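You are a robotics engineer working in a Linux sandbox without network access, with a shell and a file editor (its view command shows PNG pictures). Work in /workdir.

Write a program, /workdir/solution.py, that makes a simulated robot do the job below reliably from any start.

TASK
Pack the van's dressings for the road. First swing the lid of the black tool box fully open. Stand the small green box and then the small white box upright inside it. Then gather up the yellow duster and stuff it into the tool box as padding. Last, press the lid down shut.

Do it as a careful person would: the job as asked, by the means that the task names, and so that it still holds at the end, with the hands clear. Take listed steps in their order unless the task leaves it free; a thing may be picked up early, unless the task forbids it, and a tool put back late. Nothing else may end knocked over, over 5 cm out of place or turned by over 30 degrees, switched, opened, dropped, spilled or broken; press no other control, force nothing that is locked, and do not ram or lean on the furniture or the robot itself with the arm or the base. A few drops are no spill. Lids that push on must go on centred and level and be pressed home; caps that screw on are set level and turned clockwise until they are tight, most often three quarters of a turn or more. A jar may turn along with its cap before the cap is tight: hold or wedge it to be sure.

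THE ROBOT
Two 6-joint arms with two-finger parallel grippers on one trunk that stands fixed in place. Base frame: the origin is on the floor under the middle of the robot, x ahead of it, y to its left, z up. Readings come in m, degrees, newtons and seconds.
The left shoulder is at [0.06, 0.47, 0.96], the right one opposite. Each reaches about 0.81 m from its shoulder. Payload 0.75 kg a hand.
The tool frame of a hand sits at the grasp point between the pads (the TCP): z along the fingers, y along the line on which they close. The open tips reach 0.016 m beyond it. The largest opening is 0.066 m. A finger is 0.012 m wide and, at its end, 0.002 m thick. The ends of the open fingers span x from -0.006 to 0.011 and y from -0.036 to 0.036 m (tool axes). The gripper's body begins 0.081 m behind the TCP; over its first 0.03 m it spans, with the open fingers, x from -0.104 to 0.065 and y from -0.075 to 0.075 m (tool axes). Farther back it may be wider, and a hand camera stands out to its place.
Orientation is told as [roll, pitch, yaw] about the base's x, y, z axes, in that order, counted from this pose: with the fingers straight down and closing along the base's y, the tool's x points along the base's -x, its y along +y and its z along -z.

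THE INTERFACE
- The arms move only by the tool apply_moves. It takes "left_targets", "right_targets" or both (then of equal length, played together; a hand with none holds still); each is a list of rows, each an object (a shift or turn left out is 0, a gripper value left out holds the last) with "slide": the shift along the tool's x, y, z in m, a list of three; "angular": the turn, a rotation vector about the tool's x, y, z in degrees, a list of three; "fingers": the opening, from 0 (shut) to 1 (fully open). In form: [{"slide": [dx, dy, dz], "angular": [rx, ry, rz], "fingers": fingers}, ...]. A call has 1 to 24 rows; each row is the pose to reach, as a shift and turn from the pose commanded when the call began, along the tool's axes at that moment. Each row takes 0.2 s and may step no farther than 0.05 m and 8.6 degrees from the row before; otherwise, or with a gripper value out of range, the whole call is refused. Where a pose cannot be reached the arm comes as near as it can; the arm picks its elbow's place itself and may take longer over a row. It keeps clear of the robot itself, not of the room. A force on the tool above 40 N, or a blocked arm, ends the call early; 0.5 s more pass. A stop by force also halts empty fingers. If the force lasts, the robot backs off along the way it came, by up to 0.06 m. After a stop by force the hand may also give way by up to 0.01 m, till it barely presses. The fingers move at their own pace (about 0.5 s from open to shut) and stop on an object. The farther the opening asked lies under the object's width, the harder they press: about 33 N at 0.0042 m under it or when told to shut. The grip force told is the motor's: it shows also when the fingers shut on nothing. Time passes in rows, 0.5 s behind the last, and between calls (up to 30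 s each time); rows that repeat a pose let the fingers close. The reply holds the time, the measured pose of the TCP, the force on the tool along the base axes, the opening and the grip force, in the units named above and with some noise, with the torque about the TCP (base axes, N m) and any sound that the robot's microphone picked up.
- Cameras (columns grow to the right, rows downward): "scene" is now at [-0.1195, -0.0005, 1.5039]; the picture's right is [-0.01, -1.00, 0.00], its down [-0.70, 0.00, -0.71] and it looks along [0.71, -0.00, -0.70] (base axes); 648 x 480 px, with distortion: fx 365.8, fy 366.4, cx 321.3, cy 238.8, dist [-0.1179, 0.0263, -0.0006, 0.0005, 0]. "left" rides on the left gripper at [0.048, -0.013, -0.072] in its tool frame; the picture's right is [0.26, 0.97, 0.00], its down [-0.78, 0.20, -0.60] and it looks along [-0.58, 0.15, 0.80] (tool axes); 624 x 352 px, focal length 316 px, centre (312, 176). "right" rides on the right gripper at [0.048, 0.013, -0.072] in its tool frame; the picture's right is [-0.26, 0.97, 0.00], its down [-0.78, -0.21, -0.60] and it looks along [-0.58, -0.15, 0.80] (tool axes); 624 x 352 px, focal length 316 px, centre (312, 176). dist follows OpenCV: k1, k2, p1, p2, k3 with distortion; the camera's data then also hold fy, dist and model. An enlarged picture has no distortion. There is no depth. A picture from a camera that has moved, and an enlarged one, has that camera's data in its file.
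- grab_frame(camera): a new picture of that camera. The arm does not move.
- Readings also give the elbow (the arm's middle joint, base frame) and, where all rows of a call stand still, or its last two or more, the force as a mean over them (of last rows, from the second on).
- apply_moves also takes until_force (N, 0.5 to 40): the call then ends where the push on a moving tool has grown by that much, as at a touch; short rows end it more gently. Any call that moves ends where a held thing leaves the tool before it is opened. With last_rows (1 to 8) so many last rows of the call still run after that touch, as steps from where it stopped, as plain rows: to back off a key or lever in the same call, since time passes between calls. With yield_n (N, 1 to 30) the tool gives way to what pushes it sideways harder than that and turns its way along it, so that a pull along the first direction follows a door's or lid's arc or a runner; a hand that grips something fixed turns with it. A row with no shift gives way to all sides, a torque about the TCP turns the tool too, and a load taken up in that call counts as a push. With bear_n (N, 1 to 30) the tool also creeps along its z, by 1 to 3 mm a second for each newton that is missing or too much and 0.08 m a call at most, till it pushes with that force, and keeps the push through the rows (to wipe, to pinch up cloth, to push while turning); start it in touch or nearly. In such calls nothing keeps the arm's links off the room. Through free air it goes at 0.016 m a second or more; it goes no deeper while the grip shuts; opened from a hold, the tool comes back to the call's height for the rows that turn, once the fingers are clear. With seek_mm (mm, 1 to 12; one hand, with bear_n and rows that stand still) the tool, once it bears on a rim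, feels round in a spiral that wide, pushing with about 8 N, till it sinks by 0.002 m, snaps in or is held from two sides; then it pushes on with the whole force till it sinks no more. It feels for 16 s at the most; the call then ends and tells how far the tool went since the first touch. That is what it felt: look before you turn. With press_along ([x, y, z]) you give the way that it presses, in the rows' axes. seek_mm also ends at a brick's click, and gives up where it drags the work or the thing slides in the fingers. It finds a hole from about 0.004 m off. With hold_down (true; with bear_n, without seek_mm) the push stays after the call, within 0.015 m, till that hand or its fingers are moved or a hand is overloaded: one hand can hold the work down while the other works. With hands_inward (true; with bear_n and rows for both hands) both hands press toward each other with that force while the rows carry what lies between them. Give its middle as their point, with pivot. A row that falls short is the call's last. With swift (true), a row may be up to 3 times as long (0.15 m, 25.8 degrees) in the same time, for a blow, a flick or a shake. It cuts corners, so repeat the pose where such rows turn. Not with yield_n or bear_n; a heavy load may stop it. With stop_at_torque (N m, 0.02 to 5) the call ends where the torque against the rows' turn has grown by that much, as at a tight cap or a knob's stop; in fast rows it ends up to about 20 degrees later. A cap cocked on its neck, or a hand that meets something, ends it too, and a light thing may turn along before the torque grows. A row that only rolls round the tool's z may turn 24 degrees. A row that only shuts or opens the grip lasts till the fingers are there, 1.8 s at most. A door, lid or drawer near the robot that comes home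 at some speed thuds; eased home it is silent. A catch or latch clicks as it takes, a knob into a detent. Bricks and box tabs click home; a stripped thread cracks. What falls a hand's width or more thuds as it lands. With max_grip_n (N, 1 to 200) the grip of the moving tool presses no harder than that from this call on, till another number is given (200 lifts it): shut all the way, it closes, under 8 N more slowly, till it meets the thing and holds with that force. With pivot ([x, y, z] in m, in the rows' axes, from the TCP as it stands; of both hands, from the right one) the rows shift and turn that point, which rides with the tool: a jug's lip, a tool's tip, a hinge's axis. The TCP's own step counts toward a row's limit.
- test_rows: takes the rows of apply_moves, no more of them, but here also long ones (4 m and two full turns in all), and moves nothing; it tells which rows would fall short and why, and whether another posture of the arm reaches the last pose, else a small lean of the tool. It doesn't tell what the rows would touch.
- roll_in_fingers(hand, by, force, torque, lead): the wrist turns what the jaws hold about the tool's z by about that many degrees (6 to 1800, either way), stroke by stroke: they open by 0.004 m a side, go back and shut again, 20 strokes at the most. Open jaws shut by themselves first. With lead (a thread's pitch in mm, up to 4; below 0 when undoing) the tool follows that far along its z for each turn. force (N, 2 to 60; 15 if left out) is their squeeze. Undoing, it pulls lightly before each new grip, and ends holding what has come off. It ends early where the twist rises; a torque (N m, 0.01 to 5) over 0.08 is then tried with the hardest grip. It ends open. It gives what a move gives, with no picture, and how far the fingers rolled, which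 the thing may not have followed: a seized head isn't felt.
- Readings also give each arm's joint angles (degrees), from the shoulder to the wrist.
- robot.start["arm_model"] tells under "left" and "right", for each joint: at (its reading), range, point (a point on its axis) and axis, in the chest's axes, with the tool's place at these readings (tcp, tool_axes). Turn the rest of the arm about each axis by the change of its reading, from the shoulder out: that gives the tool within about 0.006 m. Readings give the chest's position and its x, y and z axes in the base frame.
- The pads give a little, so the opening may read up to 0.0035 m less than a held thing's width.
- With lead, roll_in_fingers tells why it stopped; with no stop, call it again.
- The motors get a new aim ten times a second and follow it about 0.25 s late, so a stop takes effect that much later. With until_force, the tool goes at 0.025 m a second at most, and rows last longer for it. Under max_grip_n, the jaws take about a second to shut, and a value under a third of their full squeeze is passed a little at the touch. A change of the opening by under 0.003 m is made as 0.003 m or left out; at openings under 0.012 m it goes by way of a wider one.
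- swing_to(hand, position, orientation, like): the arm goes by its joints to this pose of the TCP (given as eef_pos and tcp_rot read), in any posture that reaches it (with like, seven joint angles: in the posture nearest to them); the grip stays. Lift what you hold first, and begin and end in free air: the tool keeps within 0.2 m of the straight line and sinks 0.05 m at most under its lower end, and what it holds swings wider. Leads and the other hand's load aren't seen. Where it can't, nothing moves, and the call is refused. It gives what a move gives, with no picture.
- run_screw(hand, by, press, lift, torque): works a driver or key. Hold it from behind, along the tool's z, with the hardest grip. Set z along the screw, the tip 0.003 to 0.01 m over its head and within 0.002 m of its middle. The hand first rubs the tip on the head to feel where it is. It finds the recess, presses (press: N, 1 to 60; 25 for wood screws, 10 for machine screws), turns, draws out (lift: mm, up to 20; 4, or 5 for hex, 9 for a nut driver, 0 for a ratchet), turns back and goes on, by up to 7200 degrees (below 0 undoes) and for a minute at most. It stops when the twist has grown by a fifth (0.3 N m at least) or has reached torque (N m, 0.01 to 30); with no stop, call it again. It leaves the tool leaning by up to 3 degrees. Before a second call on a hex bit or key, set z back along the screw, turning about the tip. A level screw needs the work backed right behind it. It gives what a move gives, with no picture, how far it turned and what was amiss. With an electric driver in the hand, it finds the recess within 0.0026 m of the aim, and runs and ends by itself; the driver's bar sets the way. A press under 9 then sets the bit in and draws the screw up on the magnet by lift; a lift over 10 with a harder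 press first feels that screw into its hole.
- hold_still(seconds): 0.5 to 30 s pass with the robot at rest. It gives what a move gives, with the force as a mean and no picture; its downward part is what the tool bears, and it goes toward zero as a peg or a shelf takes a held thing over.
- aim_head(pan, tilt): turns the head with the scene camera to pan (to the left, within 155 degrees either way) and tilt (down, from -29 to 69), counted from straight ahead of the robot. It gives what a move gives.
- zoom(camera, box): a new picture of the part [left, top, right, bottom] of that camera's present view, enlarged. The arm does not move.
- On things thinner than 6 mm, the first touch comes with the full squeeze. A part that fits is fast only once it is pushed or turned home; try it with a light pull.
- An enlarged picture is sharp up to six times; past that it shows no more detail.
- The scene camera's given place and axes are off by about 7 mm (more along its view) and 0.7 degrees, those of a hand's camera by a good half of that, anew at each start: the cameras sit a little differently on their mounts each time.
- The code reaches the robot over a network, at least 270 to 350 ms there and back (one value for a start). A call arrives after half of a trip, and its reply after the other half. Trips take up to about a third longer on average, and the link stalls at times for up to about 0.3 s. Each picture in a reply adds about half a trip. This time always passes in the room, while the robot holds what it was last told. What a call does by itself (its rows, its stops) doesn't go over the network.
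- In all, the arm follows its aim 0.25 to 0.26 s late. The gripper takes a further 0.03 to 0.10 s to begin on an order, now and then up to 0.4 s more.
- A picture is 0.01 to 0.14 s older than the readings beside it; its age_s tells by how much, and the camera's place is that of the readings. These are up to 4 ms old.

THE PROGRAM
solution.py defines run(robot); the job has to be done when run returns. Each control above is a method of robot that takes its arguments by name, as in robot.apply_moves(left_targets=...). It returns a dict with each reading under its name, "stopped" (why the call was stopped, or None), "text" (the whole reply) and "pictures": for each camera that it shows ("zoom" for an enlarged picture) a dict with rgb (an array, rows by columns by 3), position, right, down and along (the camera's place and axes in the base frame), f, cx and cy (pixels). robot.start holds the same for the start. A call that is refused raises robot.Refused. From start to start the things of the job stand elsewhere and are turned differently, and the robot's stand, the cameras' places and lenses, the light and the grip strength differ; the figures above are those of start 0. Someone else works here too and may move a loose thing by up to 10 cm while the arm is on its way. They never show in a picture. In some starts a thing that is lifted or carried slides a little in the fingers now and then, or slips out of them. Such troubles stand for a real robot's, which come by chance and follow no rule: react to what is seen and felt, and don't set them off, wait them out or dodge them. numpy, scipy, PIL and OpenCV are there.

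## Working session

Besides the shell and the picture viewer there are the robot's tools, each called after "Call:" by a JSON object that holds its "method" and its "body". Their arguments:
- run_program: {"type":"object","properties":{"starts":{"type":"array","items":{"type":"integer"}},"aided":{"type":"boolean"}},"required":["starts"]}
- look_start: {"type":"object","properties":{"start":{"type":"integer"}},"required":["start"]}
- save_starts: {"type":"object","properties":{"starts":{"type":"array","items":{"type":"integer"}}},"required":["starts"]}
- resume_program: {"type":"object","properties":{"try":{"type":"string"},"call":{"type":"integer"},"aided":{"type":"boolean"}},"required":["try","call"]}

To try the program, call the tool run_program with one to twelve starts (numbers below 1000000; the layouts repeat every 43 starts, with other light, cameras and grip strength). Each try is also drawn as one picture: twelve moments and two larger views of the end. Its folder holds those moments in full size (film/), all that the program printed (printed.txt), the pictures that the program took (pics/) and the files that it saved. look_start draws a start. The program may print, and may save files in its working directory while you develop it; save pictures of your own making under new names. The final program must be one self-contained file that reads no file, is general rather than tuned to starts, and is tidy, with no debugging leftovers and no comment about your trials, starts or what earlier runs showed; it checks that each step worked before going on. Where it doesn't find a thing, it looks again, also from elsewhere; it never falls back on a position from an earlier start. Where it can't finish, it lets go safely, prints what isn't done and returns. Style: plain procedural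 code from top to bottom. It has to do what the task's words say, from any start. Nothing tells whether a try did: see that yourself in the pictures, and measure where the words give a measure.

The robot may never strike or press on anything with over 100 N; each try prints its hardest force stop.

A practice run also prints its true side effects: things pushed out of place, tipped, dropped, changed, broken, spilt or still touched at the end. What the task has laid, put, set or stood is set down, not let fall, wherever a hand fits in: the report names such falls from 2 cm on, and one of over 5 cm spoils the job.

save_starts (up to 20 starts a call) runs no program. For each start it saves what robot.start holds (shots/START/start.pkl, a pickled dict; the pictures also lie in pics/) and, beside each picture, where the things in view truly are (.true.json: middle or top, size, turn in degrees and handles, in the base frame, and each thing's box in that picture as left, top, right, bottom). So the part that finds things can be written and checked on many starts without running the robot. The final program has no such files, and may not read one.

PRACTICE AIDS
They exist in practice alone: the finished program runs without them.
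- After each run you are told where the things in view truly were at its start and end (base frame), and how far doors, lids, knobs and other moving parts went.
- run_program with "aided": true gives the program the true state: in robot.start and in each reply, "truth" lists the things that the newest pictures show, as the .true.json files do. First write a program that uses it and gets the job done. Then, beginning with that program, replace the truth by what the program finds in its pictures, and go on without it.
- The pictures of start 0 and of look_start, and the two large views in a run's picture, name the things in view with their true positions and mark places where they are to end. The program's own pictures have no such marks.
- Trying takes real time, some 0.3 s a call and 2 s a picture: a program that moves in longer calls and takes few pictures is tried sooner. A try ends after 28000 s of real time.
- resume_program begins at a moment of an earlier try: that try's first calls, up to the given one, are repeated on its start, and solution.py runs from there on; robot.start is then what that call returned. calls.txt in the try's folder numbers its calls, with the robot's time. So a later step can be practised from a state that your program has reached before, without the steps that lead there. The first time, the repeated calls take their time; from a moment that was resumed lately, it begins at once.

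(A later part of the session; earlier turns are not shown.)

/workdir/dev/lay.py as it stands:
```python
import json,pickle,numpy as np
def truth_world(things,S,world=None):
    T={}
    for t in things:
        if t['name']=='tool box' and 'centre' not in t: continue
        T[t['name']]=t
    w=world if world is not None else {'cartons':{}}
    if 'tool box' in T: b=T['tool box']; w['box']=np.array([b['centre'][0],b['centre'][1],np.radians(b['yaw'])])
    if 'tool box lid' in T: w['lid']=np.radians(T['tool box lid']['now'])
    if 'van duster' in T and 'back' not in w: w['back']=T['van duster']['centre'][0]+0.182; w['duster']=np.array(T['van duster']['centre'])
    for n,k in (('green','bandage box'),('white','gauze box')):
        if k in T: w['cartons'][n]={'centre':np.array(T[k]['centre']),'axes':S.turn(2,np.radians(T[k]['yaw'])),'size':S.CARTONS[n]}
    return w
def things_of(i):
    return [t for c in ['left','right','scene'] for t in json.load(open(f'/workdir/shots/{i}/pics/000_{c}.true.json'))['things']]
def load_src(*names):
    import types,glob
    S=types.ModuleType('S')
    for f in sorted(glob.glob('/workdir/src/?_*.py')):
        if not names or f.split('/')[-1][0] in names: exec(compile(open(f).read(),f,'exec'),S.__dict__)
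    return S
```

Call:
{"method": "run_program", "body": {"starts": [130,132,136,138,139,141,142,143,144,145,146,147], "aided": true}}

```text
start 130: the program ran to its end; ended at 440 s after 161 calls; force stops 0; side effects: none; picture: runs/023_start130/film.png
truly, at the start (base frame, m): tool box lid middle [0.389, -0.006, 1.12], turned to 68.0 degrees (shut 0.0, open 105.0); bandage box middle [0.512, -0.235, 0.912], turned 176.0 degrees; gauze box middle [0.382, -0.324, 0.92], turned 174.0 degrees; van duster middle [0.523, 0.35, 0.881], its own corners [[0.334, 0.446, 0.882], [0.346, 0.244, 0.881], [0.704, 0.26, 0.881], [0.693, 0.462, 0.881]], 100% lying open; tool box middle [0.491, 0.019, 0.941], turned 104.0 degrees; torch middle [0.47, 0.55, 0.902], turned -70.0 degrees; gate key middle [0.691, -0.405, 1.25], turned -90.0 degrees; loading list board middle [0.691, 0.4, 1.242], turned -90.0 degrees; kiosk key middle [0.691, -0.33, 1.25], turned -90.0 degrees; daily check board middle [0.691, 0.6, 1.242], turned -90.0 degrees
truly, at the end (base frame, m): tool box lid middle [0.492, 0.019, 1.047], turned to -0.0 degrees (shut 0.0, open 105.0); bandage box middle [0.518, -0.038, 0.916], turned 88.0 degrees; gauze box middle [0.475, 0.074, 0.924], turned 106.0 degrees; van duster middle [0.465, 0.147, 0.907], its own corners [[0.43, 0.091, 0.964], [0.493, 0.122, 0.885], [0.512, 0.144, 0.888], [0.419, 0.145, 0.885]], 20% lying open; tool box middle [0.491, 0.019, 0.941], turned 104.0 degrees; torch middle [0.47, 0.55, 0.902], turned -70.0 degrees; gate key middle [0.691, -0.405, 1.25], turned -90.0 degrees; loading list board middle [0.691, 0.4, 1.242], turned -90.0 degrees; kiosk key middle [0.691, -0.33, 1.25], turned -90.0 degrees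; daily check board middle [0.691, 0.6, 1.242], turned -90.0 degrees
truly, parts that move: tool box lid turns from 0 (shut) to 105 (open) degrees: 68 at the start, -0 to 105 on the way, -0 at the end

start 132: the program ran to its end; ended at 439 s after 167 calls; force stops 0; side effects: none; picture: runs/023_start132/film.png
truly, at the start (base frame, m): tool box lid middle [0.368, -0.038, 1.12], turned to 68.0 degrees (shut 0.0, open 105.0); bandage box middle [0.273, -0.255, 0.912], turned 90.0 degrees; gauze box middle [0.3, -0.401, 0.92], turned 17.0 degrees; van duster middle [0.423, 0.35, 0.881], its own corners [[0.234, 0.446, 0.882], [0.246, 0.244, 0.881], [0.604, 0.26, 0.881], [0.593, 0.462, 0.881]], 100% lying open; tool box middle [0.473, -0.038, 0.941], turned 90.0 degrees; torch middle [0.37, 0.55, 0.902], turned -70.0 degrees; gate key middle [0.591, -0.405, 1.25], turned -90.0 degrees; loading list board middle [0.591, 0.4, 1.242], turned -90.0 degrees; daily check board middle [0.591, 0.6, 1.242], turned -90.0 degrees; kiosk key middle [0.591, -0.33, 1.25], turned -90.0 degrees; ramp key middle [0.591, -0.255, 1.25], turned -90.0 degrees; cleaning list board middle [0.591, 0.2, 1.242], turned -90.0 degrees
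truly, at the end (base frame, m): tool box lid middle [0.474, -0.038, 1.047], turned to -0.0 degrees (shut 0.0, open 105.0); bandage box middle [0.469, -0.147, 0.916], turned 94.0 degrees; gauze box middle [0.471, -0.043, 0.924], turned -88.0 degrees; van duster middle [0.473, 0.03, 0.904], its own corners [[0.444, 0.078, 0.885], [0.45, -0.019, 0.93], [0.516, -0.008, 0.885], [0.461, 0.066, 0.886]], 26% lying open; tool box middle [0.473, -0.038, 0.941], turned 90.0 degrees; torch middle [0.37, 0.55, 0.902], turned -70.0 degrees; gate key middle [0.591, -0.405, 1.25], turned -90.0 degrees; loading list board middle [0.591, 0.4, 1.242], turned -90.0 degrees; daily check board middle [0.591, 0.6, 1.242], turned -90.0 degrees; kiosk key middle [0.591, -0.33, 1.25], turned -90.0 degrees; ramp key middle [0.591, -0.255, 1.25], turned -90.0 degrees; cleaning list board middle [0.591, 0.2, 1.242], turned -90.0 degrees
truly, parts that move: tool box lid turns from 0 (shut) to 105 (open) degrees: 68 at the start, -0 to 105 on the way, -0 at the end

start 136: the program ran to its end; ended at 391 s after 154 calls; force stops 0; side effects: none; picture: runs/023_start136/film.png
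truly, at the start (base frame, m): tool box lid middle [0.505, -0.04, 1.12], turned to 68.0 degrees (shut 0.0, open 105.0); bandage box middle [0.339, -0.289, 0.912], turned 141.0 degrees; tool box top [0.4, -0.04, 0.884], turned -90.0 degrees; gauze box middle [0.411, -0.398, 0.92], turned 153.0 degrees; van duster middle [0.473, 0.3, 0.881], its own corners [[0.284, 0.396, 0.882], [0.296, 0.194, 0.881], [0.654, 0.21, 0.881], [0.643, 0.412, 0.881]], 100% lying open; tool box middle [0.4, -0.04, 0.941], turned -90.0 degrees; torch middle [0.42, 0.5, 0.902], turned -70.0 degrees; gate key middle [0.641, -0.455, 1.25], turned -90.0 degrees; kiosk key middle [0.641, -0.38, 1.25], turned -90.0 degrees; daily check board middle [0.641, 0.55, 1.242], turned -90.0 degrees; loading list board middle [0.641, 0.35, 1.242], turned -90.0 degrees; ramp key middle [0.641, -0.305, 1.25], turned -90.0 degrees
truly, at the end (base frame, m): tool box lid middle [0.395, -0.049, 1.047], turned to -0.0 degrees (shut 0.0, open 105.0); bandage box middle [0.429, -0.168, 0.916], turned -39.0 degrees; tool box top [0.396, -0.049, 0.884], turned -89.0 degrees; gauze box middle [0.41, -0.066, 0.924], turned -133.0 degrees; van duster middle [0.403, 0.037, 0.905], its own corners [[0.417, 0.066, 0.885], [0.31, 0.037, 0.885], [0.446, -0.005, 0.886], [0.41, 0.001, 0.885]], 24% lying open; tool box middle [0.396, -0.049, 0.941], turned -89.0 degrees; torch middle [0.42, 0.5, 0.902], turned -70.0 degrees; gate key middle [0.641, -0.455, 1.25], turned -90.0 degrees; kiosk key middle [0.641, -0.38, 1.25], turned -90.0 degrees; daily check board middle [0.641, 0.55, 1.242], turned -90.0 degrees; loading list board middle [0.641, 0.35, 1.242], turned -90.0 degrees; ramp key middle [0.641, -0.305, 1.25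], turned -90.0 degrees
truly, parts that move: tool box lid turns from 0 (shut) to 105 (open) degrees: 68 at the start, -0 to 105 on the way, -0 at the end

start 138: the program ran to its end; ended at 285 s after 114 calls; force stops 0; side effects: none; picture: runs/023_start138/film.png
truly, at the start (base frame, m): tool box lid middle [0.338, 0.043, 1.12], turned to 68.0 degrees (shut 0.0, open 105.0); bandage box middle [0.383, -0.354, 0.912], turned 176.0 degrees; gauze box middle [0.397, -0.222, 0.92], turned -93.0 degrees; van duster middle [0.473, 0.4, 0.881], its own corners [[0.284, 0.496, 0.882], [0.296, 0.294, 0.881], [0.654, 0.31, 0.881], [0.643, 0.512, 0.881]], 100% lying open; tool box middle [0.443, 0.042, 0.941], turned 89.0 degrees; torch middle [0.42, 0.6, 0.902], turned -70.0 degrees; loading list board middle [0.641, 0.45, 1.242], turned -90.0 degrees; gate key middle [0.641, -0.355, 1.25], turned -90.0 degrees; kiosk key middle [0.641, -0.28, 1.25], turned -90.0 degrees; daily check board middle [0.641, 0.65, 1.242], turned -90.0 degrees; cleaning list board middle [0.641, 0.25, 1.242], turned -90.0 degrees; ramp key middle [0.641, -0.205, 1.25], turned -90.0 degrees
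truly, at the end (base frame, m): tool box lid middle [0.444, 0.042, 1.047], turned to -0.0 degrees (shut 0.0, open 105.0); bandage box middle [0.438, -0.091, 0.916], turned 88.0 degrees; tool box top [0.443, 0.042, 0.884], turned 89.0 degrees; gauze box middle [0.464, 0.02, 0.924], turned -107.0 degrees; van duster middle [0.443, 0.12, 0.904], its own corners [[0.434, 0.157, 0.885], [0.422, 0.136, 0.889], [0.455, 0.107, 0.885], [0.464, 0.061, 0.885]], 30% lying open; tool box middle [0.443, 0.042, 0.941], turned 89.0 degrees; torch middle [0.42, 0.6, 0.902], turned -70.0 degrees; loading list board middle [0.641, 0.45, 1.242], turned -90.0 degrees; gate key middle [0.641, -0.355, 1.25], turned -90.0 degrees; daily check board middle [0.641, 0.65, 1.242], turned -90.0 degrees; kiosk key middle [0.641, -0.28, 1.25], turned -90.0 degrees; cleaning list board middle [0.641, 0.25, 1.242], turned -90.0 degrees; ramp key middle [0.641, -0.205, 1.25], turned -90.0 degrees
truly, parts that move: tool box lid turns from 0 (shut) to 105 (open) degrees: 68 at the start, -0 to 105 on the way, -0 at the end

start 139: the program ran to its end; ended at 296 s after 110 calls; force stops 0; side effects: none; picture: runs/023_start139/film.png
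truly, at the start (base frame, m): tool box lid middle [0.293, 0.113, 1.12], turned to 68.0 degrees (shut 0.0, open 105.0); bandage box middle [0.341, -0.212, 0.912], turned 7.0 degrees; gauze box middle [0.383, -0.288, 0.92], turned -63.0 degrees; van duster middle [0.473, 0.45, 0.881], its own corners [[0.284, 0.546, 0.882], [0.296, 0.344, 0.881], [0.654, 0.36, 0.881], [0.643, 0.562, 0.881]], 100% lying open; tool box middle [0.396, 0.09, 0.941], turned 78.0 degrees; torch middle [0.42, 0.65, 0.902], turned -70.0 degrees; loading list board middle [0.641, 0.5, 1.242], turned -90.0 degrees; gate key middle [0.641, -0.305, 1.25], turned -90.0 degrees; cleaning list board middle [0.641, 0.3, 1.242], turned -90.0 degrees; daily check board middle [0.641, 0.7, 1.242], turned -90.0 degrees; kiosk key middle [0.641, -0.23, 1.25], turned -90.0 degrees
truly, at the end (base frame, m): tool box lid middle [0.397, 0.09, 1.047], turned to -0.0 degrees (shut 0.0, open 105.0); tool box top [0.396, 0.09, 0.884], turned 78.0 degrees; gauze box middle [0.336, -0.025, 0.924], turned 110.0 degrees; van duster middle [0.412, 0.147, 0.901], its own corners [[0.369, 0.159, 0.885], [0.359, 0.128, 0.885], [0.4, 0.102, 0.885], [0.41, 0.193, 0.886]], 23% lying open; tool box middle [0.396, 0.09, 0.941], turned 78.0 degrees; torch middle [0.42, 0.65, 0.902], turned -70.0 degrees; loading list board middle [0.641, 0.5, 1.242], turned -90.0 degrees; gate key middle [0.641, -0.305, 1.25], turned -90.0 degrees; cleaning list board middle [0.641, 0.3, 1.242], turned -90.0 degrees; daily check board middle [0.641, 0.7, 1.242], turned -90.0 degrees; kiosk key middle [0.641, -0.23, 1.25], turned -90.0 degrees
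truly, parts that move: tool box lid turns from 0 (shut) to 105 (open) degrees: 68 at the start, -0 to 105 on the way, -0 at the end

start 141: the program ran to its end; ended at 410 s after 156 calls; force stops 0; side effects: none; picture: runs/023_start141/film.png
truly, at the start (base frame, m): tool box lid middle [0.505, 0.06, 1.12], turned to 68.0 degrees (shut 0.0, open 105.0); bandage box middle [0.324, -0.291, 0.912], turned 2.0 degrees; tool box top [0.4, 0.06, 0.884], turned -90.0 degrees; gauze box middle [0.496, -0.361, 0.92], turned 112.0 degrees; van duster middle [0.473, 0.4, 0.881], its own corners [[0.284, 0.496, 0.882], [0.296, 0.294, 0.881], [0.654, 0.31, 0.881], [0.643, 0.512, 0.881]], 100% lying open; tool box middle [0.4, 0.06, 0.941], turned -90.0 degrees; torch middle [0.42, 0.6, 0.902], turned -70.0 degrees; loading list board middle [0.641, 0.45, 1.242], turned -90.0 degrees; gate key middle [0.641, -0.355, 1.25], turned -90.0 degrees; kiosk key middle [0.641, -0.28, 1.25], turned -90.0 degrees; daily check board middle [0.641, 0.65, 1.242], turned -90.0 degrees; cleaning list board middle [0.641, 0.25, 1.242], turned -90.0 degrees; ramp key middle [0.641, -0.205, 1.25], turned -90.0 degrees
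truly, at the end (base frame, m): tool box lid middle [0.399, 0.055, 1.047], turned to -0.0 degrees (shut 0.0, open 105.0); bandage box middle [0.404, -0.033, 0.916], turned 40.0 degrees; tool box top [0.4, 0.055, 0.884], turned -95.0 degrees; gauze box middle [0.398, 0.078, 0.924], turned 101.0 degrees; van duster middle [0.375, 0.16, 0.903], its own corners [[0.365, 0.176, 0.885], [0.38, 0.171, 0.885], [0.419, 0.158, 0.885], [0.371, 0.11, 0.885]], 19% lying open; tool box middle [0.4, 0.055, 0.941], turned -95.0 degrees; torch middle [0.42, 0.6, 0.902], turned -70.0 degrees; loading list board middle [0.641, 0.45, 1.242], turned -90.0 degrees; gate key middle [0.641, -0.355, 1.25], turned -90.0 degrees; kiosk key middle [0.641, -0.28, 1.25], turned -90.0 degrees; daily check board middle [0.641, 0.65, 1.242], turned -90.0 degrees; cleaning list board middle [0.641, 0.25, 1.242], turned -90.0 degrees; ramp key middle [0.641, -0.205, 1.25], turned -90.0 degrees
truly, parts that move: tool box lid turns from 0 (shut) to 105 (open) degrees: 68 at the start, -0 to 105 on the way, -0 at the end

start 142: the program ran to its end; ended at 411 s after 161 calls; force stops 0; side effects: none; picture: runs/023_start142/film.png
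truly, at the start (base frame, m): tool box lid middle [0.368, -0.027, 1.12], turned to 68.0 degrees (shut 0.0, open 105.0); bandage box middle [0.488, -0.347, 0.912], turned 84.0 degrees; gauze box middle [0.381, -0.455, 0.92], turned 134.0 degrees; van duster middle [0.523, 0.35, 0.881], its own corners [[0.334, 0.446, 0.882], [0.346, 0.244, 0.881], [0.704, 0.26, 0.881], [0.693, 0.462, 0.881]], 100% lying open; tool box middle [0.469, 0.003, 0.941], turned 107.0 degrees; torch middle [0.47, 0.55, 0.902], turned -70.0 degrees; gate key middle [0.691, -0.405, 1.25], turned -90.0 degrees; loading list board middle [0.691, 0.4, 1.242], turned -90.0 degrees; kiosk key middle [0.691, -0.33, 1.25], turned -90.0 degrees; daily check board middle [0.691, 0.6, 1.242], turned -90.0 degrees
truly, at the end (base frame, m): tool box lid middle [0.47, 0.003, 1.047], turned to -0.0 degrees (shut 0.0, open 105.0); bandage box middle [0.421, 0.061, 0.916], turned 77.0 degrees; gauze box middle [0.488, 0.002, 0.924], turned -45.0 degrees; van duster middle [0.477, -0.068, 0.912], its own corners [[0.468, -0.01, 0.893], [0.425, -0.089, 0.885], [0.447, -0.116, 0.887], [0.54, -0.034, 0.888]], 22% lying open; tool box middle [0.469, 0.003, 0.941], turned 107.0 degrees; torch middle [0.47, 0.55, 0.902], turned -70.0 degrees; gate key middle [0.691, -0.405, 1.25], turned -90.0 degrees; loading list board middle [0.691, 0.4, 1.242], turned -90.0 degrees; kiosk key middle [0.691, -0.33, 1.25], turned -90.0 degrees; daily check board middle [0.691, 0.6, 1.242], turned -90.0 degrees
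truly, parts that move: tool box lid turns from 0 (shut) to 105 (open) degrees: 68 at the start, -0 to 105 on the way, -0 at the end

start 143: the program ran to its end; ended at 350 s after 137 calls; force stops 0; side effects: none; picture: runs/023_start143/film.png
truly, at the start (base frame, m): tool box lid middle [0.325, 0.041, 1.12], turned to 68.0 degrees (shut 0.0, open 105.0); bandage box middle [0.318, -0.285, 0.912], turned -95.0 degrees; gauze box middle [0.444, -0.364, 0.92], turned 60.0 degrees; van duster middle [0.473, 0.4, 0.881], its own corners [[0.284, 0.496, 0.882], [0.296, 0.294, 0.881], [0.654, 0.31, 0.881], [0.643, 0.512, 0.881]], 100% lying open; tool box middle [0.43, 0.045, 0.941], turned 92.0 degrees; torch middle [0.42, 0.6, 0.902], turned -70.0 degrees; loading list board middle [0.641, 0.45, 1.242], turned -90.0 degrees; gate key middle [0.641, -0.355, 1.25], turned -90.0 degrees; daily check board middle [0.641, 0.65, 1.242], turned -90.0 degrees; kiosk key middle [0.641, -0.28, 1.25], turned -90.0 degrees; cleaning list board middle [0.641, 0.25, 1.242], turned -90.0 degrees; ramp key middle [0.641, -0.205, 1.25], turned -90.0 degrees
truly, at the end (base frame, m): tool box lid middle [0.431, 0.045, 1.047], turned to -0.0 degrees (shut 0.0, open 105.0); bandage box middle [0.409, 0.136, 0.916], turned 49.0 degrees; gauze box middle [0.444, -0.015, 0.924], turned 79.0 degrees; van duster middle [0.426, 0.084, 0.909], its own corners [[0.453, 0.125, 0.885], [0.415, 0.101, 0.885], [0.38, 0.087, 0.887], [0.496, 0.054, 0.885]], 20% lying open; tool box middle [0.43, 0.045, 0.941], turned 92.0 degrees; torch middle [0.42, 0.6, 0.902], turned -70.0 degrees; loading list board middle [0.641, 0.45, 1.242], turned -90.0 degrees; gate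 key middle [0.641, -0.355, 1.25], turned -90.0 degrees; daily check board middle [0.641, 0.65, 1.242], turned -90.0 degrees; kiosk key middle [0.641, -0.28, 1.25], turned -90.0 degrees; cleaning list board middle [0.641, 0.25, 1.242], turned -90.0 degrees; ramp key middle [0.641, -0.205, 1.25], turned -90.0 degrees
truly, parts that move: tool box lid turns from 0 (shut) to 105 (open) degrees: 68 at the start, -0 to 105 on the way, -0 at the end

start 144: the program ran to its end; ended at 404 s after 160 calls; force stops 0; side effects: none; picture: runs/023_start144/film.png
truly, at the start (base frame, m): tool box lid middle [0.358, -0.02, 1.12], turned to 67.6 degrees (shut 0.0, open 105.0); bandage box middle [0.3, -0.323, 0.912], turned -157.0 degrees; gauze box middle [0.275, -0.429, 0.92], turned 70.0 degrees; van duster middle [0.423, 0.35, 0.881], its own corners [[0.234, 0.446, 0.882], [0.246, 0.244, 0.881], [0.604, 0.26, 0.881], [0.593, 0.462, 0.881]], 100% lying open; tool box middle [0.456, 0.017, 0.941], turned 111.0 degrees; torch middle [0.37, 0.55, 0.902], turned -70.0 degrees; gate key middle [0.591, -0.405, 1.25], turned -90.0 degrees; loading list board middle [0.591, 0.4, 1.242], turned -90.0 degrees; kiosk key middle [0.591, -0.33, 1.25], turned -90.0 degrees; daily check board middle [0.591, 0.6, 1.242], turned -90.0 degrees; ramp key middle [0.591, -0.255, 1.25], turned -90.0 degrees; cleaning list board middle [0.591, 0.2, 1.242], turned -90.0 degrees
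truly, at the end (base frame, m): tool box lid middle [0.457, 0.018, 1.047], turned to -0.0 degrees (shut 0.0, open 105.0); bandage box middle [0.432, 0.13, 0.916], turned 37.0 degrees; gauze box middle [0.453, 0.017, 0.924], turned 112.0 degrees; van duster middle [0.427, 0.091, 0.932], its own corners [[0.437, 0.16, 0.885], [0.429, 0.102, 0.891], [0.42, 0.001, 0.902], [0.449, 0.114, 0.886]], 20% lying open; tool box middle [0.456, 0.018, 0.941], turned 111.0 degrees; torch middle [0.37, 0.55, 0.902], turned -70.0 degrees; gate key middle [0.591, -0.405, 1.25], turned -90.0 degrees; loading list board middle [0.591, 0.4, 1.242], turned -90.0 degrees; kiosk key middle [0.591, -0.33, 1.25], turned -90.0 degrees; daily check board middle [0.591, 0.6, 1.242], turned -90.0 degrees; ramp key middle [0.591, -0.255, 1.25], turned -90.0 degrees; cleaning list board middle [0.591, 0.2, 1.242], turned -90.0 degrees
truly, parts that move: tool box lid turns from 0 (shut) to 105 (open) degrees: 67.6 at the start, -0 to 105 on the way, -0 at the end

start 145: the program ran to its end; ended at 412 s after 160 calls; force stops 0; side effects: none; picture: runs/023_start145/film.png
truly, at the start (base frame, m): tool box lid middle [0.549, 0.073, 1.12], turned to 68.0 degrees (shut 0.0, open 105.0); bandage box middle [0.345, -0.216, 0.912], turned -15.0 degrees; gauze box middle [0.492, -0.383, 0.92], turned 100.0 degrees; van duster middle [0.473, 0.4, 0.881], its own corners [[0.284, 0.496, 0.882], [0.296, 0.294, 0.881], [0.654, 0.31, 0.881], [0.643, 0.512, 0.881]], 100% lying open; tool box middle [0.444, 0.072, 0.941], turned -89.0 degrees; torch middle [0.42, 0.6, 0.902], turned -70.0 degrees; loading list board middle [0.641, 0.45, 1.242], turned -90.0 degrees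; gate key middle [0.641, -0.355, 1.25], turned -90.0 degrees; kiosk key middle [0.641, -0.28, 1.25], turned -90.0 degrees; daily check board middle [0.641, 0.65, 1.242], turned -90.0 degrees; cleaning list board middle [0.641, 0.25, 1.242], turned -90.0 degrees; ramp key middle [0.641, -0.205, 1.25], turned -90.0 degrees
truly, at the end (base frame, m): tool box lid middle [0.429, 0.074, 1.047], turned to -0.0 degrees (shut 0.0, open 105.0); bandage box middle [0.428, 0.206, 0.916], turned -76.0 degrees; tool box top [0.43, 0.074, 0.884], turned -95.0 degrees; gauze box middle [0.447, 0.091, 0.924], turned -63.0 degrees; van duster middle [0.434, 0.004, 0.904], its own corners [[0.432, 0.042, 0.89], [0.357, 0.001, 0.885], [0.474, 0.006, 0.885], [0.464, -0.01, 0.885]], 23% lying open; tool box middle [0.43, 0.074, 0.941], turned -95.0 degrees; torch middle [0.42, 0.6, 0.902], turned -70.0 degrees; loading list board middle [0.641, 0.45, 1.242], turned -90.0 degrees; gate key middle [0.641, -0.355, 1.25], turned -90.0 degrees; kiosk key middle [0.641, -0.28, 1.25], turned -90.0 degrees; daily check board middle [0.641, 0.65, 1.242], turned -90.0 degrees; cleaning list board middle [0.65, 0.25, 1.242], turned -90.0 degrees; ramp key middle [0.641, -0.205, 1.25], turned -90.0 degrees
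truly, parts that move: tool box lid turns from 0 (shut) to 105 (open) degrees: 68 at the start, -0 to 105 on the way, -0 at the end

start 146: the program ran to its end; ended at 283 s after 108 calls; force stops 0; side effects: none; picture: runs/023_start146/film.png
truly, at the start (base frame, m): tool box lid middle [0.37, 0.013, 1.12], turned to 68.0 degrees (shut 0.0, open 105.0); bandage box middle [0.427, -0.275, 0.912], turned -129.0 degrees; gauze box middle [0.449, -0.381, 0.92], turned 161.0 degrees; van duster middle [0.523, 0.35, 0.881], its own corners [[0.334, 0.446, 0.882], [0.346, 0.244, 0.881], [0.704, 0.26, 0.881], [0.693, 0.462, 0.881]], 100% lying open; tool box middle [0.475, 0.017, 0.941], turned 92.0 degrees; torch middle [0.47, 0.55, 0.902], turned -70.0 degrees; gate key middle [0.691, -0.405, 1.25], turned -90.0 degrees; loading list board middle [0.691, 0.4, 1.242], turned -90.0 degrees; kiosk key middle [0.691, -0.33, 1.25], turned -90.0 degrees; daily check board middle [0.691, 0.6, 1.242], turned -90.0 degrees
truly, at the end (base frame, m): tool box lid middle [0.477, 0.017, 1.047], turned to -0.0 degrees (shut 0.0, open 105.0); bandage box middle [0.459, -0.105, 0.916], turned -93.0 degrees; tool box top [0.476, 0.017, 0.884], turned 92.0 degrees; gauze box middle [0.493, -0.016, 0.924], turned -107.0 degrees; van duster middle [0.467, 0.085, 0.899], its own corners [[0.467, 0.17, 0.886], [0.435, 0.121, 0.885], [0.425, 0.037, 0.886], [0.521, 0.123, 0.885]], 25% lying open; tool box middle [0.476, 0.017, 0.941], turned 92.0 degrees; torch middle [0.47, 0.55, 0.902], turned -70.0 degrees; gate key middle [0.691, -0.405, 1.25], turned -90.0 degrees; loading list board middle [0.691, 0.4, 1.242], turned -90.0 degrees; kiosk key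 middle [0.691, -0.33, 1.25], turned -90.0 degrees; daily check board middle [0.691, 0.6, 1.242], turned -90.0 degrees
truly, parts that move: tool box lid turns from 0 (shut) to 105 (open) degrees: 68 at the start, -0 to 105 on the way, -0 at the end

start 147: the program ran to its end; ended at 363 s after 147 calls; force stops 0; side effects: none; picture: runs/023_start147/film.png
truly, at the start (base frame, m): tool box lid middle [0.469, 0.085, 1.12], turned to 68.0 degrees (shut 0.0, open 105.0); bandage box middle [0.293, -0.213, 0.912], turned -116.0 degrees; tool box top [0.364, 0.086, 0.884], turned -91.0 degrees; gauze box middle [0.432, -0.408, 0.92], turned 15.0 degrees; van duster middle [0.423, 0.4, 0.881], its own corners [[0.234, 0.496, 0.882], [0.246, 0.294, 0.881], [0.604, 0.31, 0.881], [0.593, 0.512, 0.881]], 100% lying open; tool box middle [0.364, 0.086, 0.941], turned -91.0 degrees; torch middle [0.37, 0.6, 0.902], turned -70.0 degrees; loading list board middle [0.591, 0.45, 1.242], turned -90.0 degrees; gate key middle [0.591, -0.355, 1.25], turned -90.0 degrees; daily check board middle [0.591, 0.65, 1.242], turned -90.0 degrees; kiosk key middle [0.591, -0.28, 1.25], turned -90.0 degrees; cleaning list board middle [0.591, 0.25, 1.242], turned -90.0 degrees; ramp key middle [0.591, -0.205, 1.25], turned -90.0 degrees
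truly, at the end (base frame, m): tool box lid middle [0.362, 0.088, 1.047], turned to -0.0 degrees (shut 0.0, open 105.0); gauze box middle [0.375, 0.112, 0.924], turned 118.0 degrees; van duster middle [0.333, 0.19, 0.902], its own corners [[0.324, 0.232, 0.885], [0.4, 0.23, 0.892], [0.315, 0.199, 0.885], [0.365, 0.158, 0.885]], 21% lying open; tool box middle [0.363, 0.088, 0.941], turned -91.0 degrees; torch middle [0.37, 0.6, 0.902], turned -70.0 degrees; loading list board middle [0.591, 0.45, 1.242], turned -90.0 degrees; gate key middle [0.591, -0.355, 1.25], turned -90.0 degrees; kiosk key middle [0.591, -0.28, 1.25], turned -90.0 degrees; daily check board middle [0.591, 0.65, 1.242], turned -90.0 degrees; cleaning list board middle [0.602, 0.25, 1.242], turned -88.0 degrees; ramp key middle [0.591, -0.205, 1.25], turned -90.0 degrees
truly, parts that move: tool box lid turns from 0 (shut) to 105 (open) degrees: 68 at the start, -0 to 105 on the way, -0 at the end
```

```bash
cd /workdir/dev; python3 rep.py ../runs/023_*
```

```text
023_start130 L1 b[-62 -12  36] t0 g[57  2 44] t0 cloth max[189  79  23] box moved 0/0 F36 cpu59 158:click
     o o !measure_carton Tg21 Sg33 Tg39 Sg14 !measure_carton Tw34 Sw23 Tw19 Sw21 !measure_carton D21 c0/0 c303/0 c187/0 press 
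023_start132 L3 b[-109    4   36] t0 g[-5  2 44] t0 cloth max[145  87  12] box moved 0/0 F31 cpu56 157:click
     o o Tg20 Sg20 !measure_carton Tw48 Sw23 Tw48 Sw13 !measure_carton !take_duster !take_duster D21 c0/0 c520/0 c463/0 press 
023_start136 L7 b[120  31  36] t0 g[17 14 44] t0 cloth max[162  62  20] box moved 9/9 F34 cpu52 54:stopped in row 3 (right hand): the held  72:stopped in row 1 (right hand): the held  151:click
     o o Tg20 Sg24 !measure_carton Tw48 !take_carton Tw48 Sw21 !travel Tw47 Sw27 !measure_carton D34 c286/0 c169/0 c306/0 draw press 
023_start138 L9 b[-133    3   36] t0 g[-22 -21  44] t0 cloth max[183  84  63] box moved 0/0 F37 cpu41 111:click
     o o Tg35 Sg18 !measure_carton Tw48 Sw22 !measure_carton D26 c0/0 c482/0 c491/0 press 
023_start139 L10 b[-80 -41  36] t0 g[-125   35   44] t0 cloth max[129  82  15] box moved 1/0 F38 cpu55 107:click
     o o Tg17 Sg18 !measure_carton Tw44 Sw10 !measure_carton D22 c0/0 c368/0 c411/0 press 
023_start141 L12 b[87 12 36] t0 g[-23  -4  44] t0 cloth max[171  95  14] box moved 4/4 F34 cpu55 153:click
     o o Tg33 !measure_carton !line_up !take_carton Tg33 Sg27 !measure_carton Tw48 Sw23 Tw20 Sw25 !measure_carton D20 c166/0 c322/0 c347/0 draw press 
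023_start142 L13 b[69 29 36] t0 g[ -7 -18  44] t0 cloth max[156  74  13] box moved 0/0 F34 cpu60 158:click
     o o Tg33 Sg23 Tg29 Sg21 !measure_carton Tw48 Sw23 Tw30 Sw19 !measure_carton D20 c0/0 c328/0 c378/0 press 
023_start143 L14 b[92 18 36] t0 g[-60 -12  44] t0 cloth max[99 92 21] box moved 0/0 F36 cpu45 134:click
     o o Tg33 Sg23 Tg25 Sg27 !measure_carton Tw48 Sw20 !measure_carton D28 c0/0 c309/0 c267/0 press 
023_start144 L15 b[113 -18  36] t0 g[ 0  3 44] t0 cloth max[167  78  57] box moved 0/0 F33 cpu58 157:click
     o o Tg20 Sg23 Tg23 Sg21 !measure_carton Tw48 Sw23 Tw21 Sw21 !measure_carton D25 c0/0 c440/0 c380/0 press 
023_start145 L16 b[-131  -13   36] t0 g[-18  15  44] t0 cloth max[146  72  20] box moved 14/14 F34 cpu54 157:click
     o o Tg22 Sg23 Tg18 Sg22 !measure_carton Tw48 Sw23 Tw18 Sw21 !measure_carton D19 c418/0 c407/0 c296/0 draw press 
023_start146 L17 b[-121   21   36] t0 g[-34 -16  44] t0 cloth max[172  89  20] box moved 1/1 F33 cpu41 105:click
     o o Tg27 Sg15 !measure_carton Tw48 Sw19 !measure_carton D17 c0/0 c444/0 c331/0 press 
023_start147 L18 b[85 17 36] t0 g[-24  12  44] t0 cloth max[156  86  22] box moved 2/2 F30 cpu48 138:click
     o o Tg33 Sg21 !measure_carton Tw44 Sw23 Tw21 Sw21 !measure_carton D20 c238/0 c306/0 c162/0 draw press 
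```

View /tmp/s.jpg

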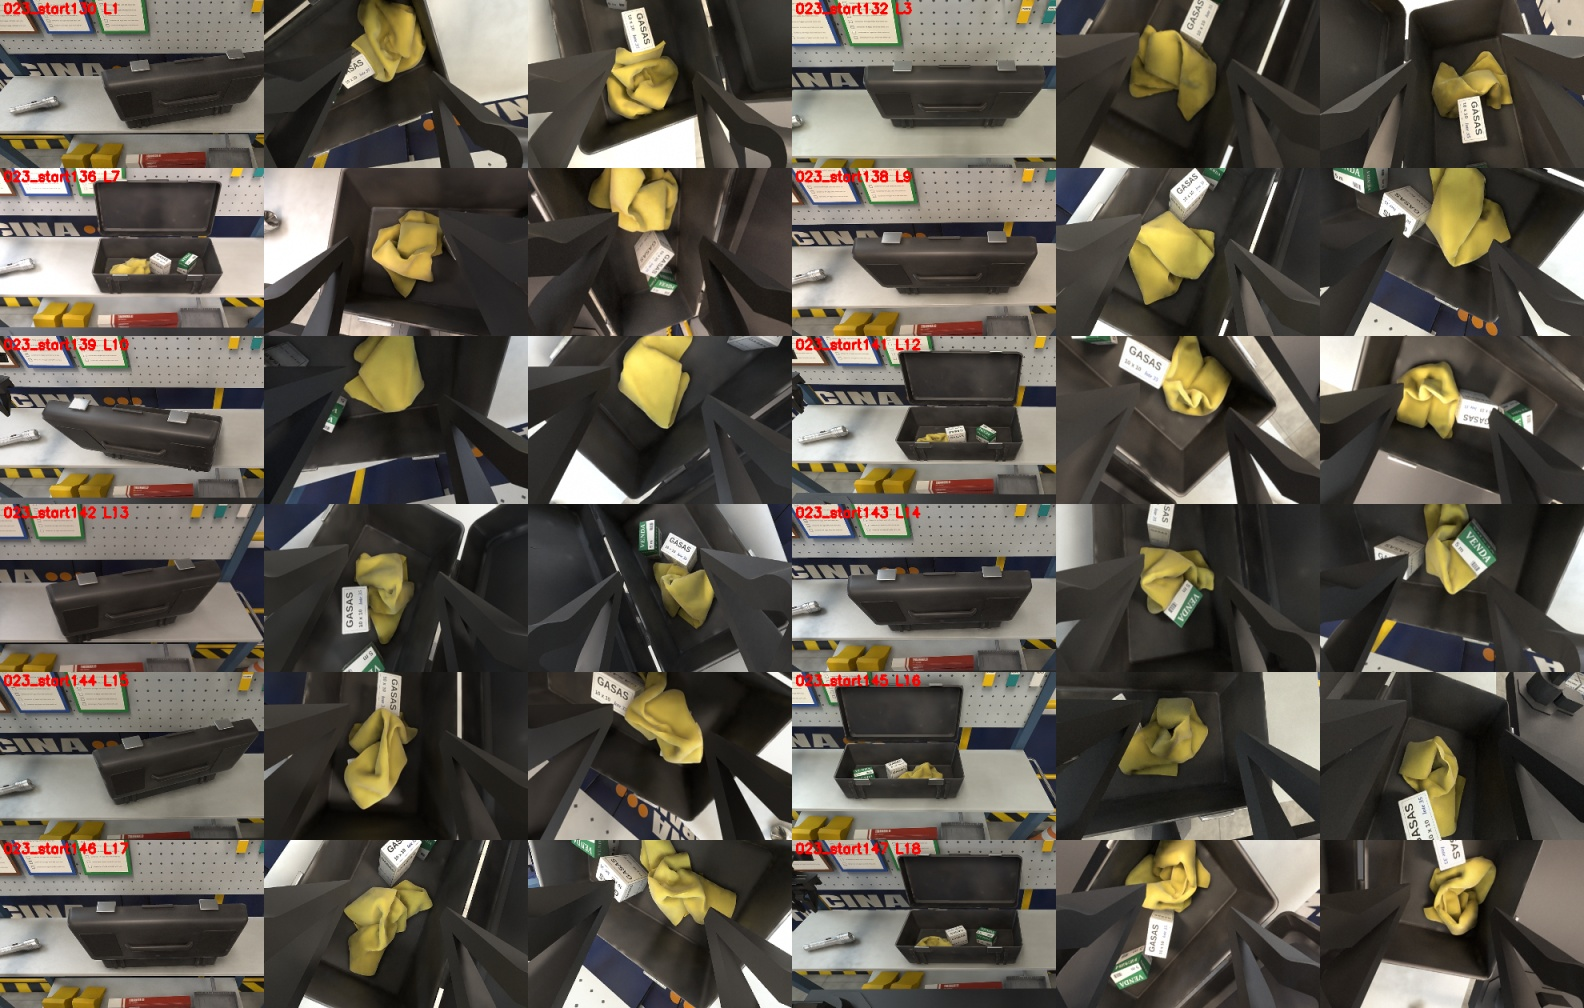

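```bash
cd /workdir/dev; python3 showlog.py ../runs/023_start136 46 82 | cut -c1-260 | grep -v "fit.*lying\|plan_"; grep -n "^54\|^72" ../runs/023_start136/calls.txt | cut -c1-400
```

```text
   # fit green up [ 0.427 -0.165  0.916] -40 0.98 0.01
   # measure_carton green -> True
   # TAKE white right room 0.048
46 ap r 115.4 [342 -365 989] e [-2 -1 -2] F [2 1 4] g66.0/0
47 grab_frame right
   # fit white up [ 0.403 -0.403  0.92 ] 152 0.83 0.01
   # measure_carton white -> True
   # line_up white -> True
48 ap r 119.5 [396 -395 992] e [1 0 -1] F [-4 0 1] g66.0/0
49 ap r 121.8 [402 -400 953] e [-1 -1 -3] F [1 1 7] g66.0/0
50 ap r 123.2 [405 -402 942] e [-2 -1 -3] F [2 0 6] g66.0/0
51 ap r 124.5 [405 -402 941] e [-2 -1 -3] F [12 5 -1] g66.0/0
52 ap r 125.8 [407 -402 944] e [0 -1 0] F [1 0 -8] g66.0/0
53 ap r 128.8 [408 -402 946] e [1 -1 2] F [1 0 -1] g39.0/10 W[410 -399 920]153/0
54 ap r 131.2 [406 -402 986] e [-1 -1 1] F [-2 -1 -2] g21.8/0 W[411 -404 920]148/0 stopped in row 3 (right hand): the held thing left the tool; the commanded pose is now the measured one
55 sw r 132.3 [406 -402 985] e [0 0 0] F [7 1 4] g0.0/0
56 ap r 133.5 [406 -401 985] e [-1 0 0] F [1 0 5] g0.0/0
57 ap r 135.2 [406 -400 984] e [-1 0 0] F [-6 -3 -1] g65.5/0
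58 ap r 136.7 [392 -395 989] e [-3 0 -4] F [12 3 -1] g65.5/0
   # take_carton white -> False
59 ap r 139.1 [298 -470 1156] e [-1 0 -1] F [2 1 -7] g65.5/0
60 zoom scene
   # fitbox [ 0.398 -0.041] -89.8 lid 106.0  0.67
61 zoom scene
   # fit white up [ 0.41  -0.404  0.92 ] 148 0.80 0.01
   # measure_carton white -> True
   # TAKE white right room 0.048
62 ap r 145.9 [345 -365 988] e [-2 0 -4] F [2 0 6] g65.5/0
63 ap r 147.1 [347 -364 990] e [1 1 -1] F [-9 -5 -5] g65.5/0
64 grab_frame right
   # fit white up [ 0.402 -0.407  0.919] 147 0.85 0.01
   # measure_carton white -> True
   # line_up white -> True
65 ap r 151.0 [394 -399 992] e [0 0 0] F [-10 -2 -2] g65.5/0
66 ap r 153.2 [400 -405 952] e [-2 -1 -3] F [0 1 6] g65.5/0
67 ap r 154.7 [403 -406 941] e [-2 -1 -3] F [1 2 6] g65.5/0
68 ap r 156.0 [404 -407 941] e [-2 -1 -3] F [13 5 0] g65.5/0
69 ap r 157.2 [406 -405 943] e [1 1 0] F [2 1 -5] g65.5/0
70 ap r 160.3 [407 -404 945] e [2 1 1] F [2 0 0] g39.0/9 W[411 -403 920]148/0
71 ap r 161.7 [405 -405 982] e [-1 1 -1] F [1 -1 -9] g35.9/0 W[401 -405 921]149/2
   # take_carton white -> True
   # STAND white room 0.021 [ 0.364 -0.084  0.924]
72 ap r 163.6 [405 -404 983] e .. F [0 -1 2] g7.8/0 W[401 -405 920]148/0 stopped in row 1 (right hand): the held thing left the tool; the commanded pose is now the measured one
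73 sw r 164.7 [404 -404 983] e [0 0 -1] F [1 0 -1] g0.0/0
   # travel right -> False
74 ap r 167.3 [299 -471 1157] e [-1 -1 -1] F [2 1 -8] g0.0/0
75 zoom scene
   # fitbox [ 0.398 -0.041] -89.8 lid 106.1  0.67
76 zoom scene
   # fit white up [ 0.401 -0.406  0.919] 148 0.80 0.00
   # measure_carton white -> True
   # TAKE white right room 0.047
77 ap r 173.5 [298 -471 1158] e [-1 -1 0] F [1 0 -7] g66.0/0
78 ap r 176.4 [343 -371 991] e [-3 0 -3] F [1 0 6] g66.0/0
79 ap r 177.6 [345 -370 991] e [-1 1 -2] F [-8 -4 -3] g66.0/0
80 grab_frame right
   # fit white up [ 0.394 -0.41   0.915] 148 0.87 0.00
   # measure_carton white -> True
   # line_up white -> True
81 ap r 181.3 [386 -401 989] e [-1 0 -1] F [-11 -1 -2] g66.0/0
82 ap r 183.5 [392 -407 950] e [-3 -1 -3] F [0 1 6] g66.0/0
54:54 131.2 s apply_moves
72:72 163.6 s apply_moves
```

```bash
cd /workdir/dev; python3 showlog.py ../runs/023_start132 100 136 | cut -c1-160 | grep -v "fit.*lying\|plan_"; python3 showlog.py ../runs/023_start141 18 34 | cut -c1-160 | grep -v "fit.*lying\|plan_"
```

```text
   # find_duster -> [0.425 0.355 0.88 ]
100 ap l 265.7 [297 471 1155] e [-3 1 -3] F [10 0 10] g65.8/0
101 ap l 268.3 [423 355 953] e [-2 0 -3] F [2 0 6] g65.8/0
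102 ap l 269.6 [425 353 954] e [0 -1 -2] F [2 -1 -4] g65.8/0
103 ap l 271.2 [421 354 903] e [-4 0 -2] F [1 0 6] g65.8/0
104 ap l 274.1 [425 352 899] e [0 -3 -5] F [2 0 24] g65.5/0
105 ap l 277.2 [424 350 897] e [0 -5 -7] F [-1 -1 23] g0.0/25
106 sw l 278.3 [424 350 898] e [0 0 1] F [0 0 3] g0.0/26
107 ap l 279.6 [425 357 909] e [0 2 -2] F [0 -1 -8] g0.0/25
108 ap l 281.2 [425 357 910] e [0 2 -2] F [4 -2 -7] g66.0/0
109 ap l 282.7 [425 358 954] e [0 3 -2] F [0 2 -8] g66.0/0
   # take_duster -> False
110 ap l 285.2 [301 470 1159] e [1 0 2] F [2 -1 -8] g66.0/0
111 zoom scene
   # fitbox [ 0.472 -0.036] 90.1 lid 105.1  0.49
112 grab_frame scene
   # find_duster -> [0.435 0.375 0.88 ]
113 ap l 290.4 [433 374 954] e [-2 -1 -3] F [1 1 5] g66.0/0
114 ap l 291.8 [437 373 955] e [2 -2 -2] F [-13 3 -4] g66.0/0
115 ap l 293.0 [434 376 952] e [-1 1 -5] F [15 -4 0] g66.0/0
116 ap l 294.3 [436 376 958] e [1 1 1] F [1 -1 -8] g66.0/0
117 ap l 296.0 [435 376 904] e [1 0 0] F [2 1 6] g66.0/0
118 ap l 298.9 [441 374 899] e [6 -1 -5] F [6 0 29] g65.5/0
119 ap l 301.7 [440 371 897] e [6 -4 -8] F [-3 -2 28] g0.0/23
120 sw l 302.8 [440 371 898] e [-1 0 1] F [-2 1 1] g0.0/23
121 ap l 304.1 [433 375 909] e [-2 0 -2] F [1 -2 -8] g0.0/22
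122 ap l 305.7 [434 376 910] e [-1 1 -1] F [5 -2 -6] g66.0/0
123 ap l 307.3 [434 376 952] e [0 1 -4] F [1 -1 -9] g66.0/0
   # take_duster -> False
124 ap l 309.7 [302 471 1158] e [3 1 1] F [1 -1 -8] g66.0/0
125 zoom scene
   # fitbox [ 0.472 -0.036] 90.1 lid 105.1  0.49
126 grab_frame scene
   # find_duster -> [0.44 0.4  0.88]
127 ap l 315.2 [438 399 955] e [-2 -1 -1] F [2 0 6] g66.0/0
128 ap l 316.8 [437 398 903] e [-2 -1 -1] F [3 0 5] g66.0/0
129 ap l 319.7 [442 397 899] e [3 -3 -5] F [4 1 31] g66.0/0
130 ap l 326.8 [444 394 897] e [4 -7 -8] F [-1 -2 32] g2.4/3
131 sw l 327.8 [443 394 897] e [0 0 1] F [6 0 4] g2.4/3
132 ap l 332.7 [440 402 1154] e [0 2 -2] F [-16 3 -13] g2.4/3
   # take_duster -> True
   # DROP room 0.021 [0.075 0.    0.11 ]
133 ap l 340.6 [431 18 1248] e [-41 -22 18] F [-11 7 -6] g2.4/2
134 ap l 342.8 [472 37 1226] e [1 -2 -4] F [16 -12 6] g2.4/3
135 ap l 344.1 [470 40 1228] e [-1 0 -2] F [19 -12 9] g2.4/3
136 hold_still 
   # fitbox [0.397 0.061] -89.7 lid 105.4  0.68
   # lid_overlap -> -0.065
18 zoom scene
   # fitbox [0.397 0.061] -89.7 lid 105.4  0.68
19 zoom scene
   # fit green up [ 0.323 -0.289  0.912] 2 0.91 0.00
   # measure_carton green -> True
20 zoom scene
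   # fitbox [0.397 0.061] -89.7 lid 105.4  0.68
21 zoom scene
   # fit white up [ 0.496 -0.359  0.92 ] 111 0.86 0.00
   # measure_carton white -> True
   # choose_end -> 1
   # TAKE green right room 0.033
22 ap r 56.2 [390 -302 995] e [2 -15 16] F [-7 -4 1] g66.0/0
23 ap r 57.7 [389 -286 978] e [1 1 -1] F [-9 -5 0] g66.0/0 G[381 -286 912]3/0
24 grab_frame right G[409 -283 912]3/0
   # fit green up [ 0.382 -0.271  0.909] 49 0.35 0.12
   # measure_carton green -> False
   # line_up green -> False
   # take_carton green -> False
25 ap r 64.9 [312 -460 1144] e [13 11 -13] F [12 2 8] g66.0/0
26 ap r 66.3 [298 -469 1155] e [-1 1 -3] F [10 1 9] g66.0/0
27 zoom scene
   # fitbox [0.397 0.061] -89.7 lid 105.5  0.68
28 zoom scene
   # fit green up [ 0.409 -0.281  0.912] 2 0.91 0.12
   # measure_carton green -> True
   # TAKE green right room 0.033
29 ap r 74.3 [337 -286 991] e [-3 -2 -3] F [1 -1 6] g66.0/0
30 ap r 75.6 [338 -284 992] e [-1 0 -1] F [-9 -8 -4] g66.0/0
31 grab_frame right
   # fit green up [ 0.412 -0.276  0.917] 4 0.98 0.00
   # measure_carton green -> True
   # line_up green -> True
32 ap r 79.5 [397 -280 979] e [0 -1 -1] F [-12 -6 -1] g66.0/0
33 ap r 81.7 [405 -280 939] e [-2 -2 -4] F [0 2 7] g66.0/0
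34 ap r 83.2 [407 -280 929] e [-3 -1 -3] F [0 2 6] g66.0/0
```

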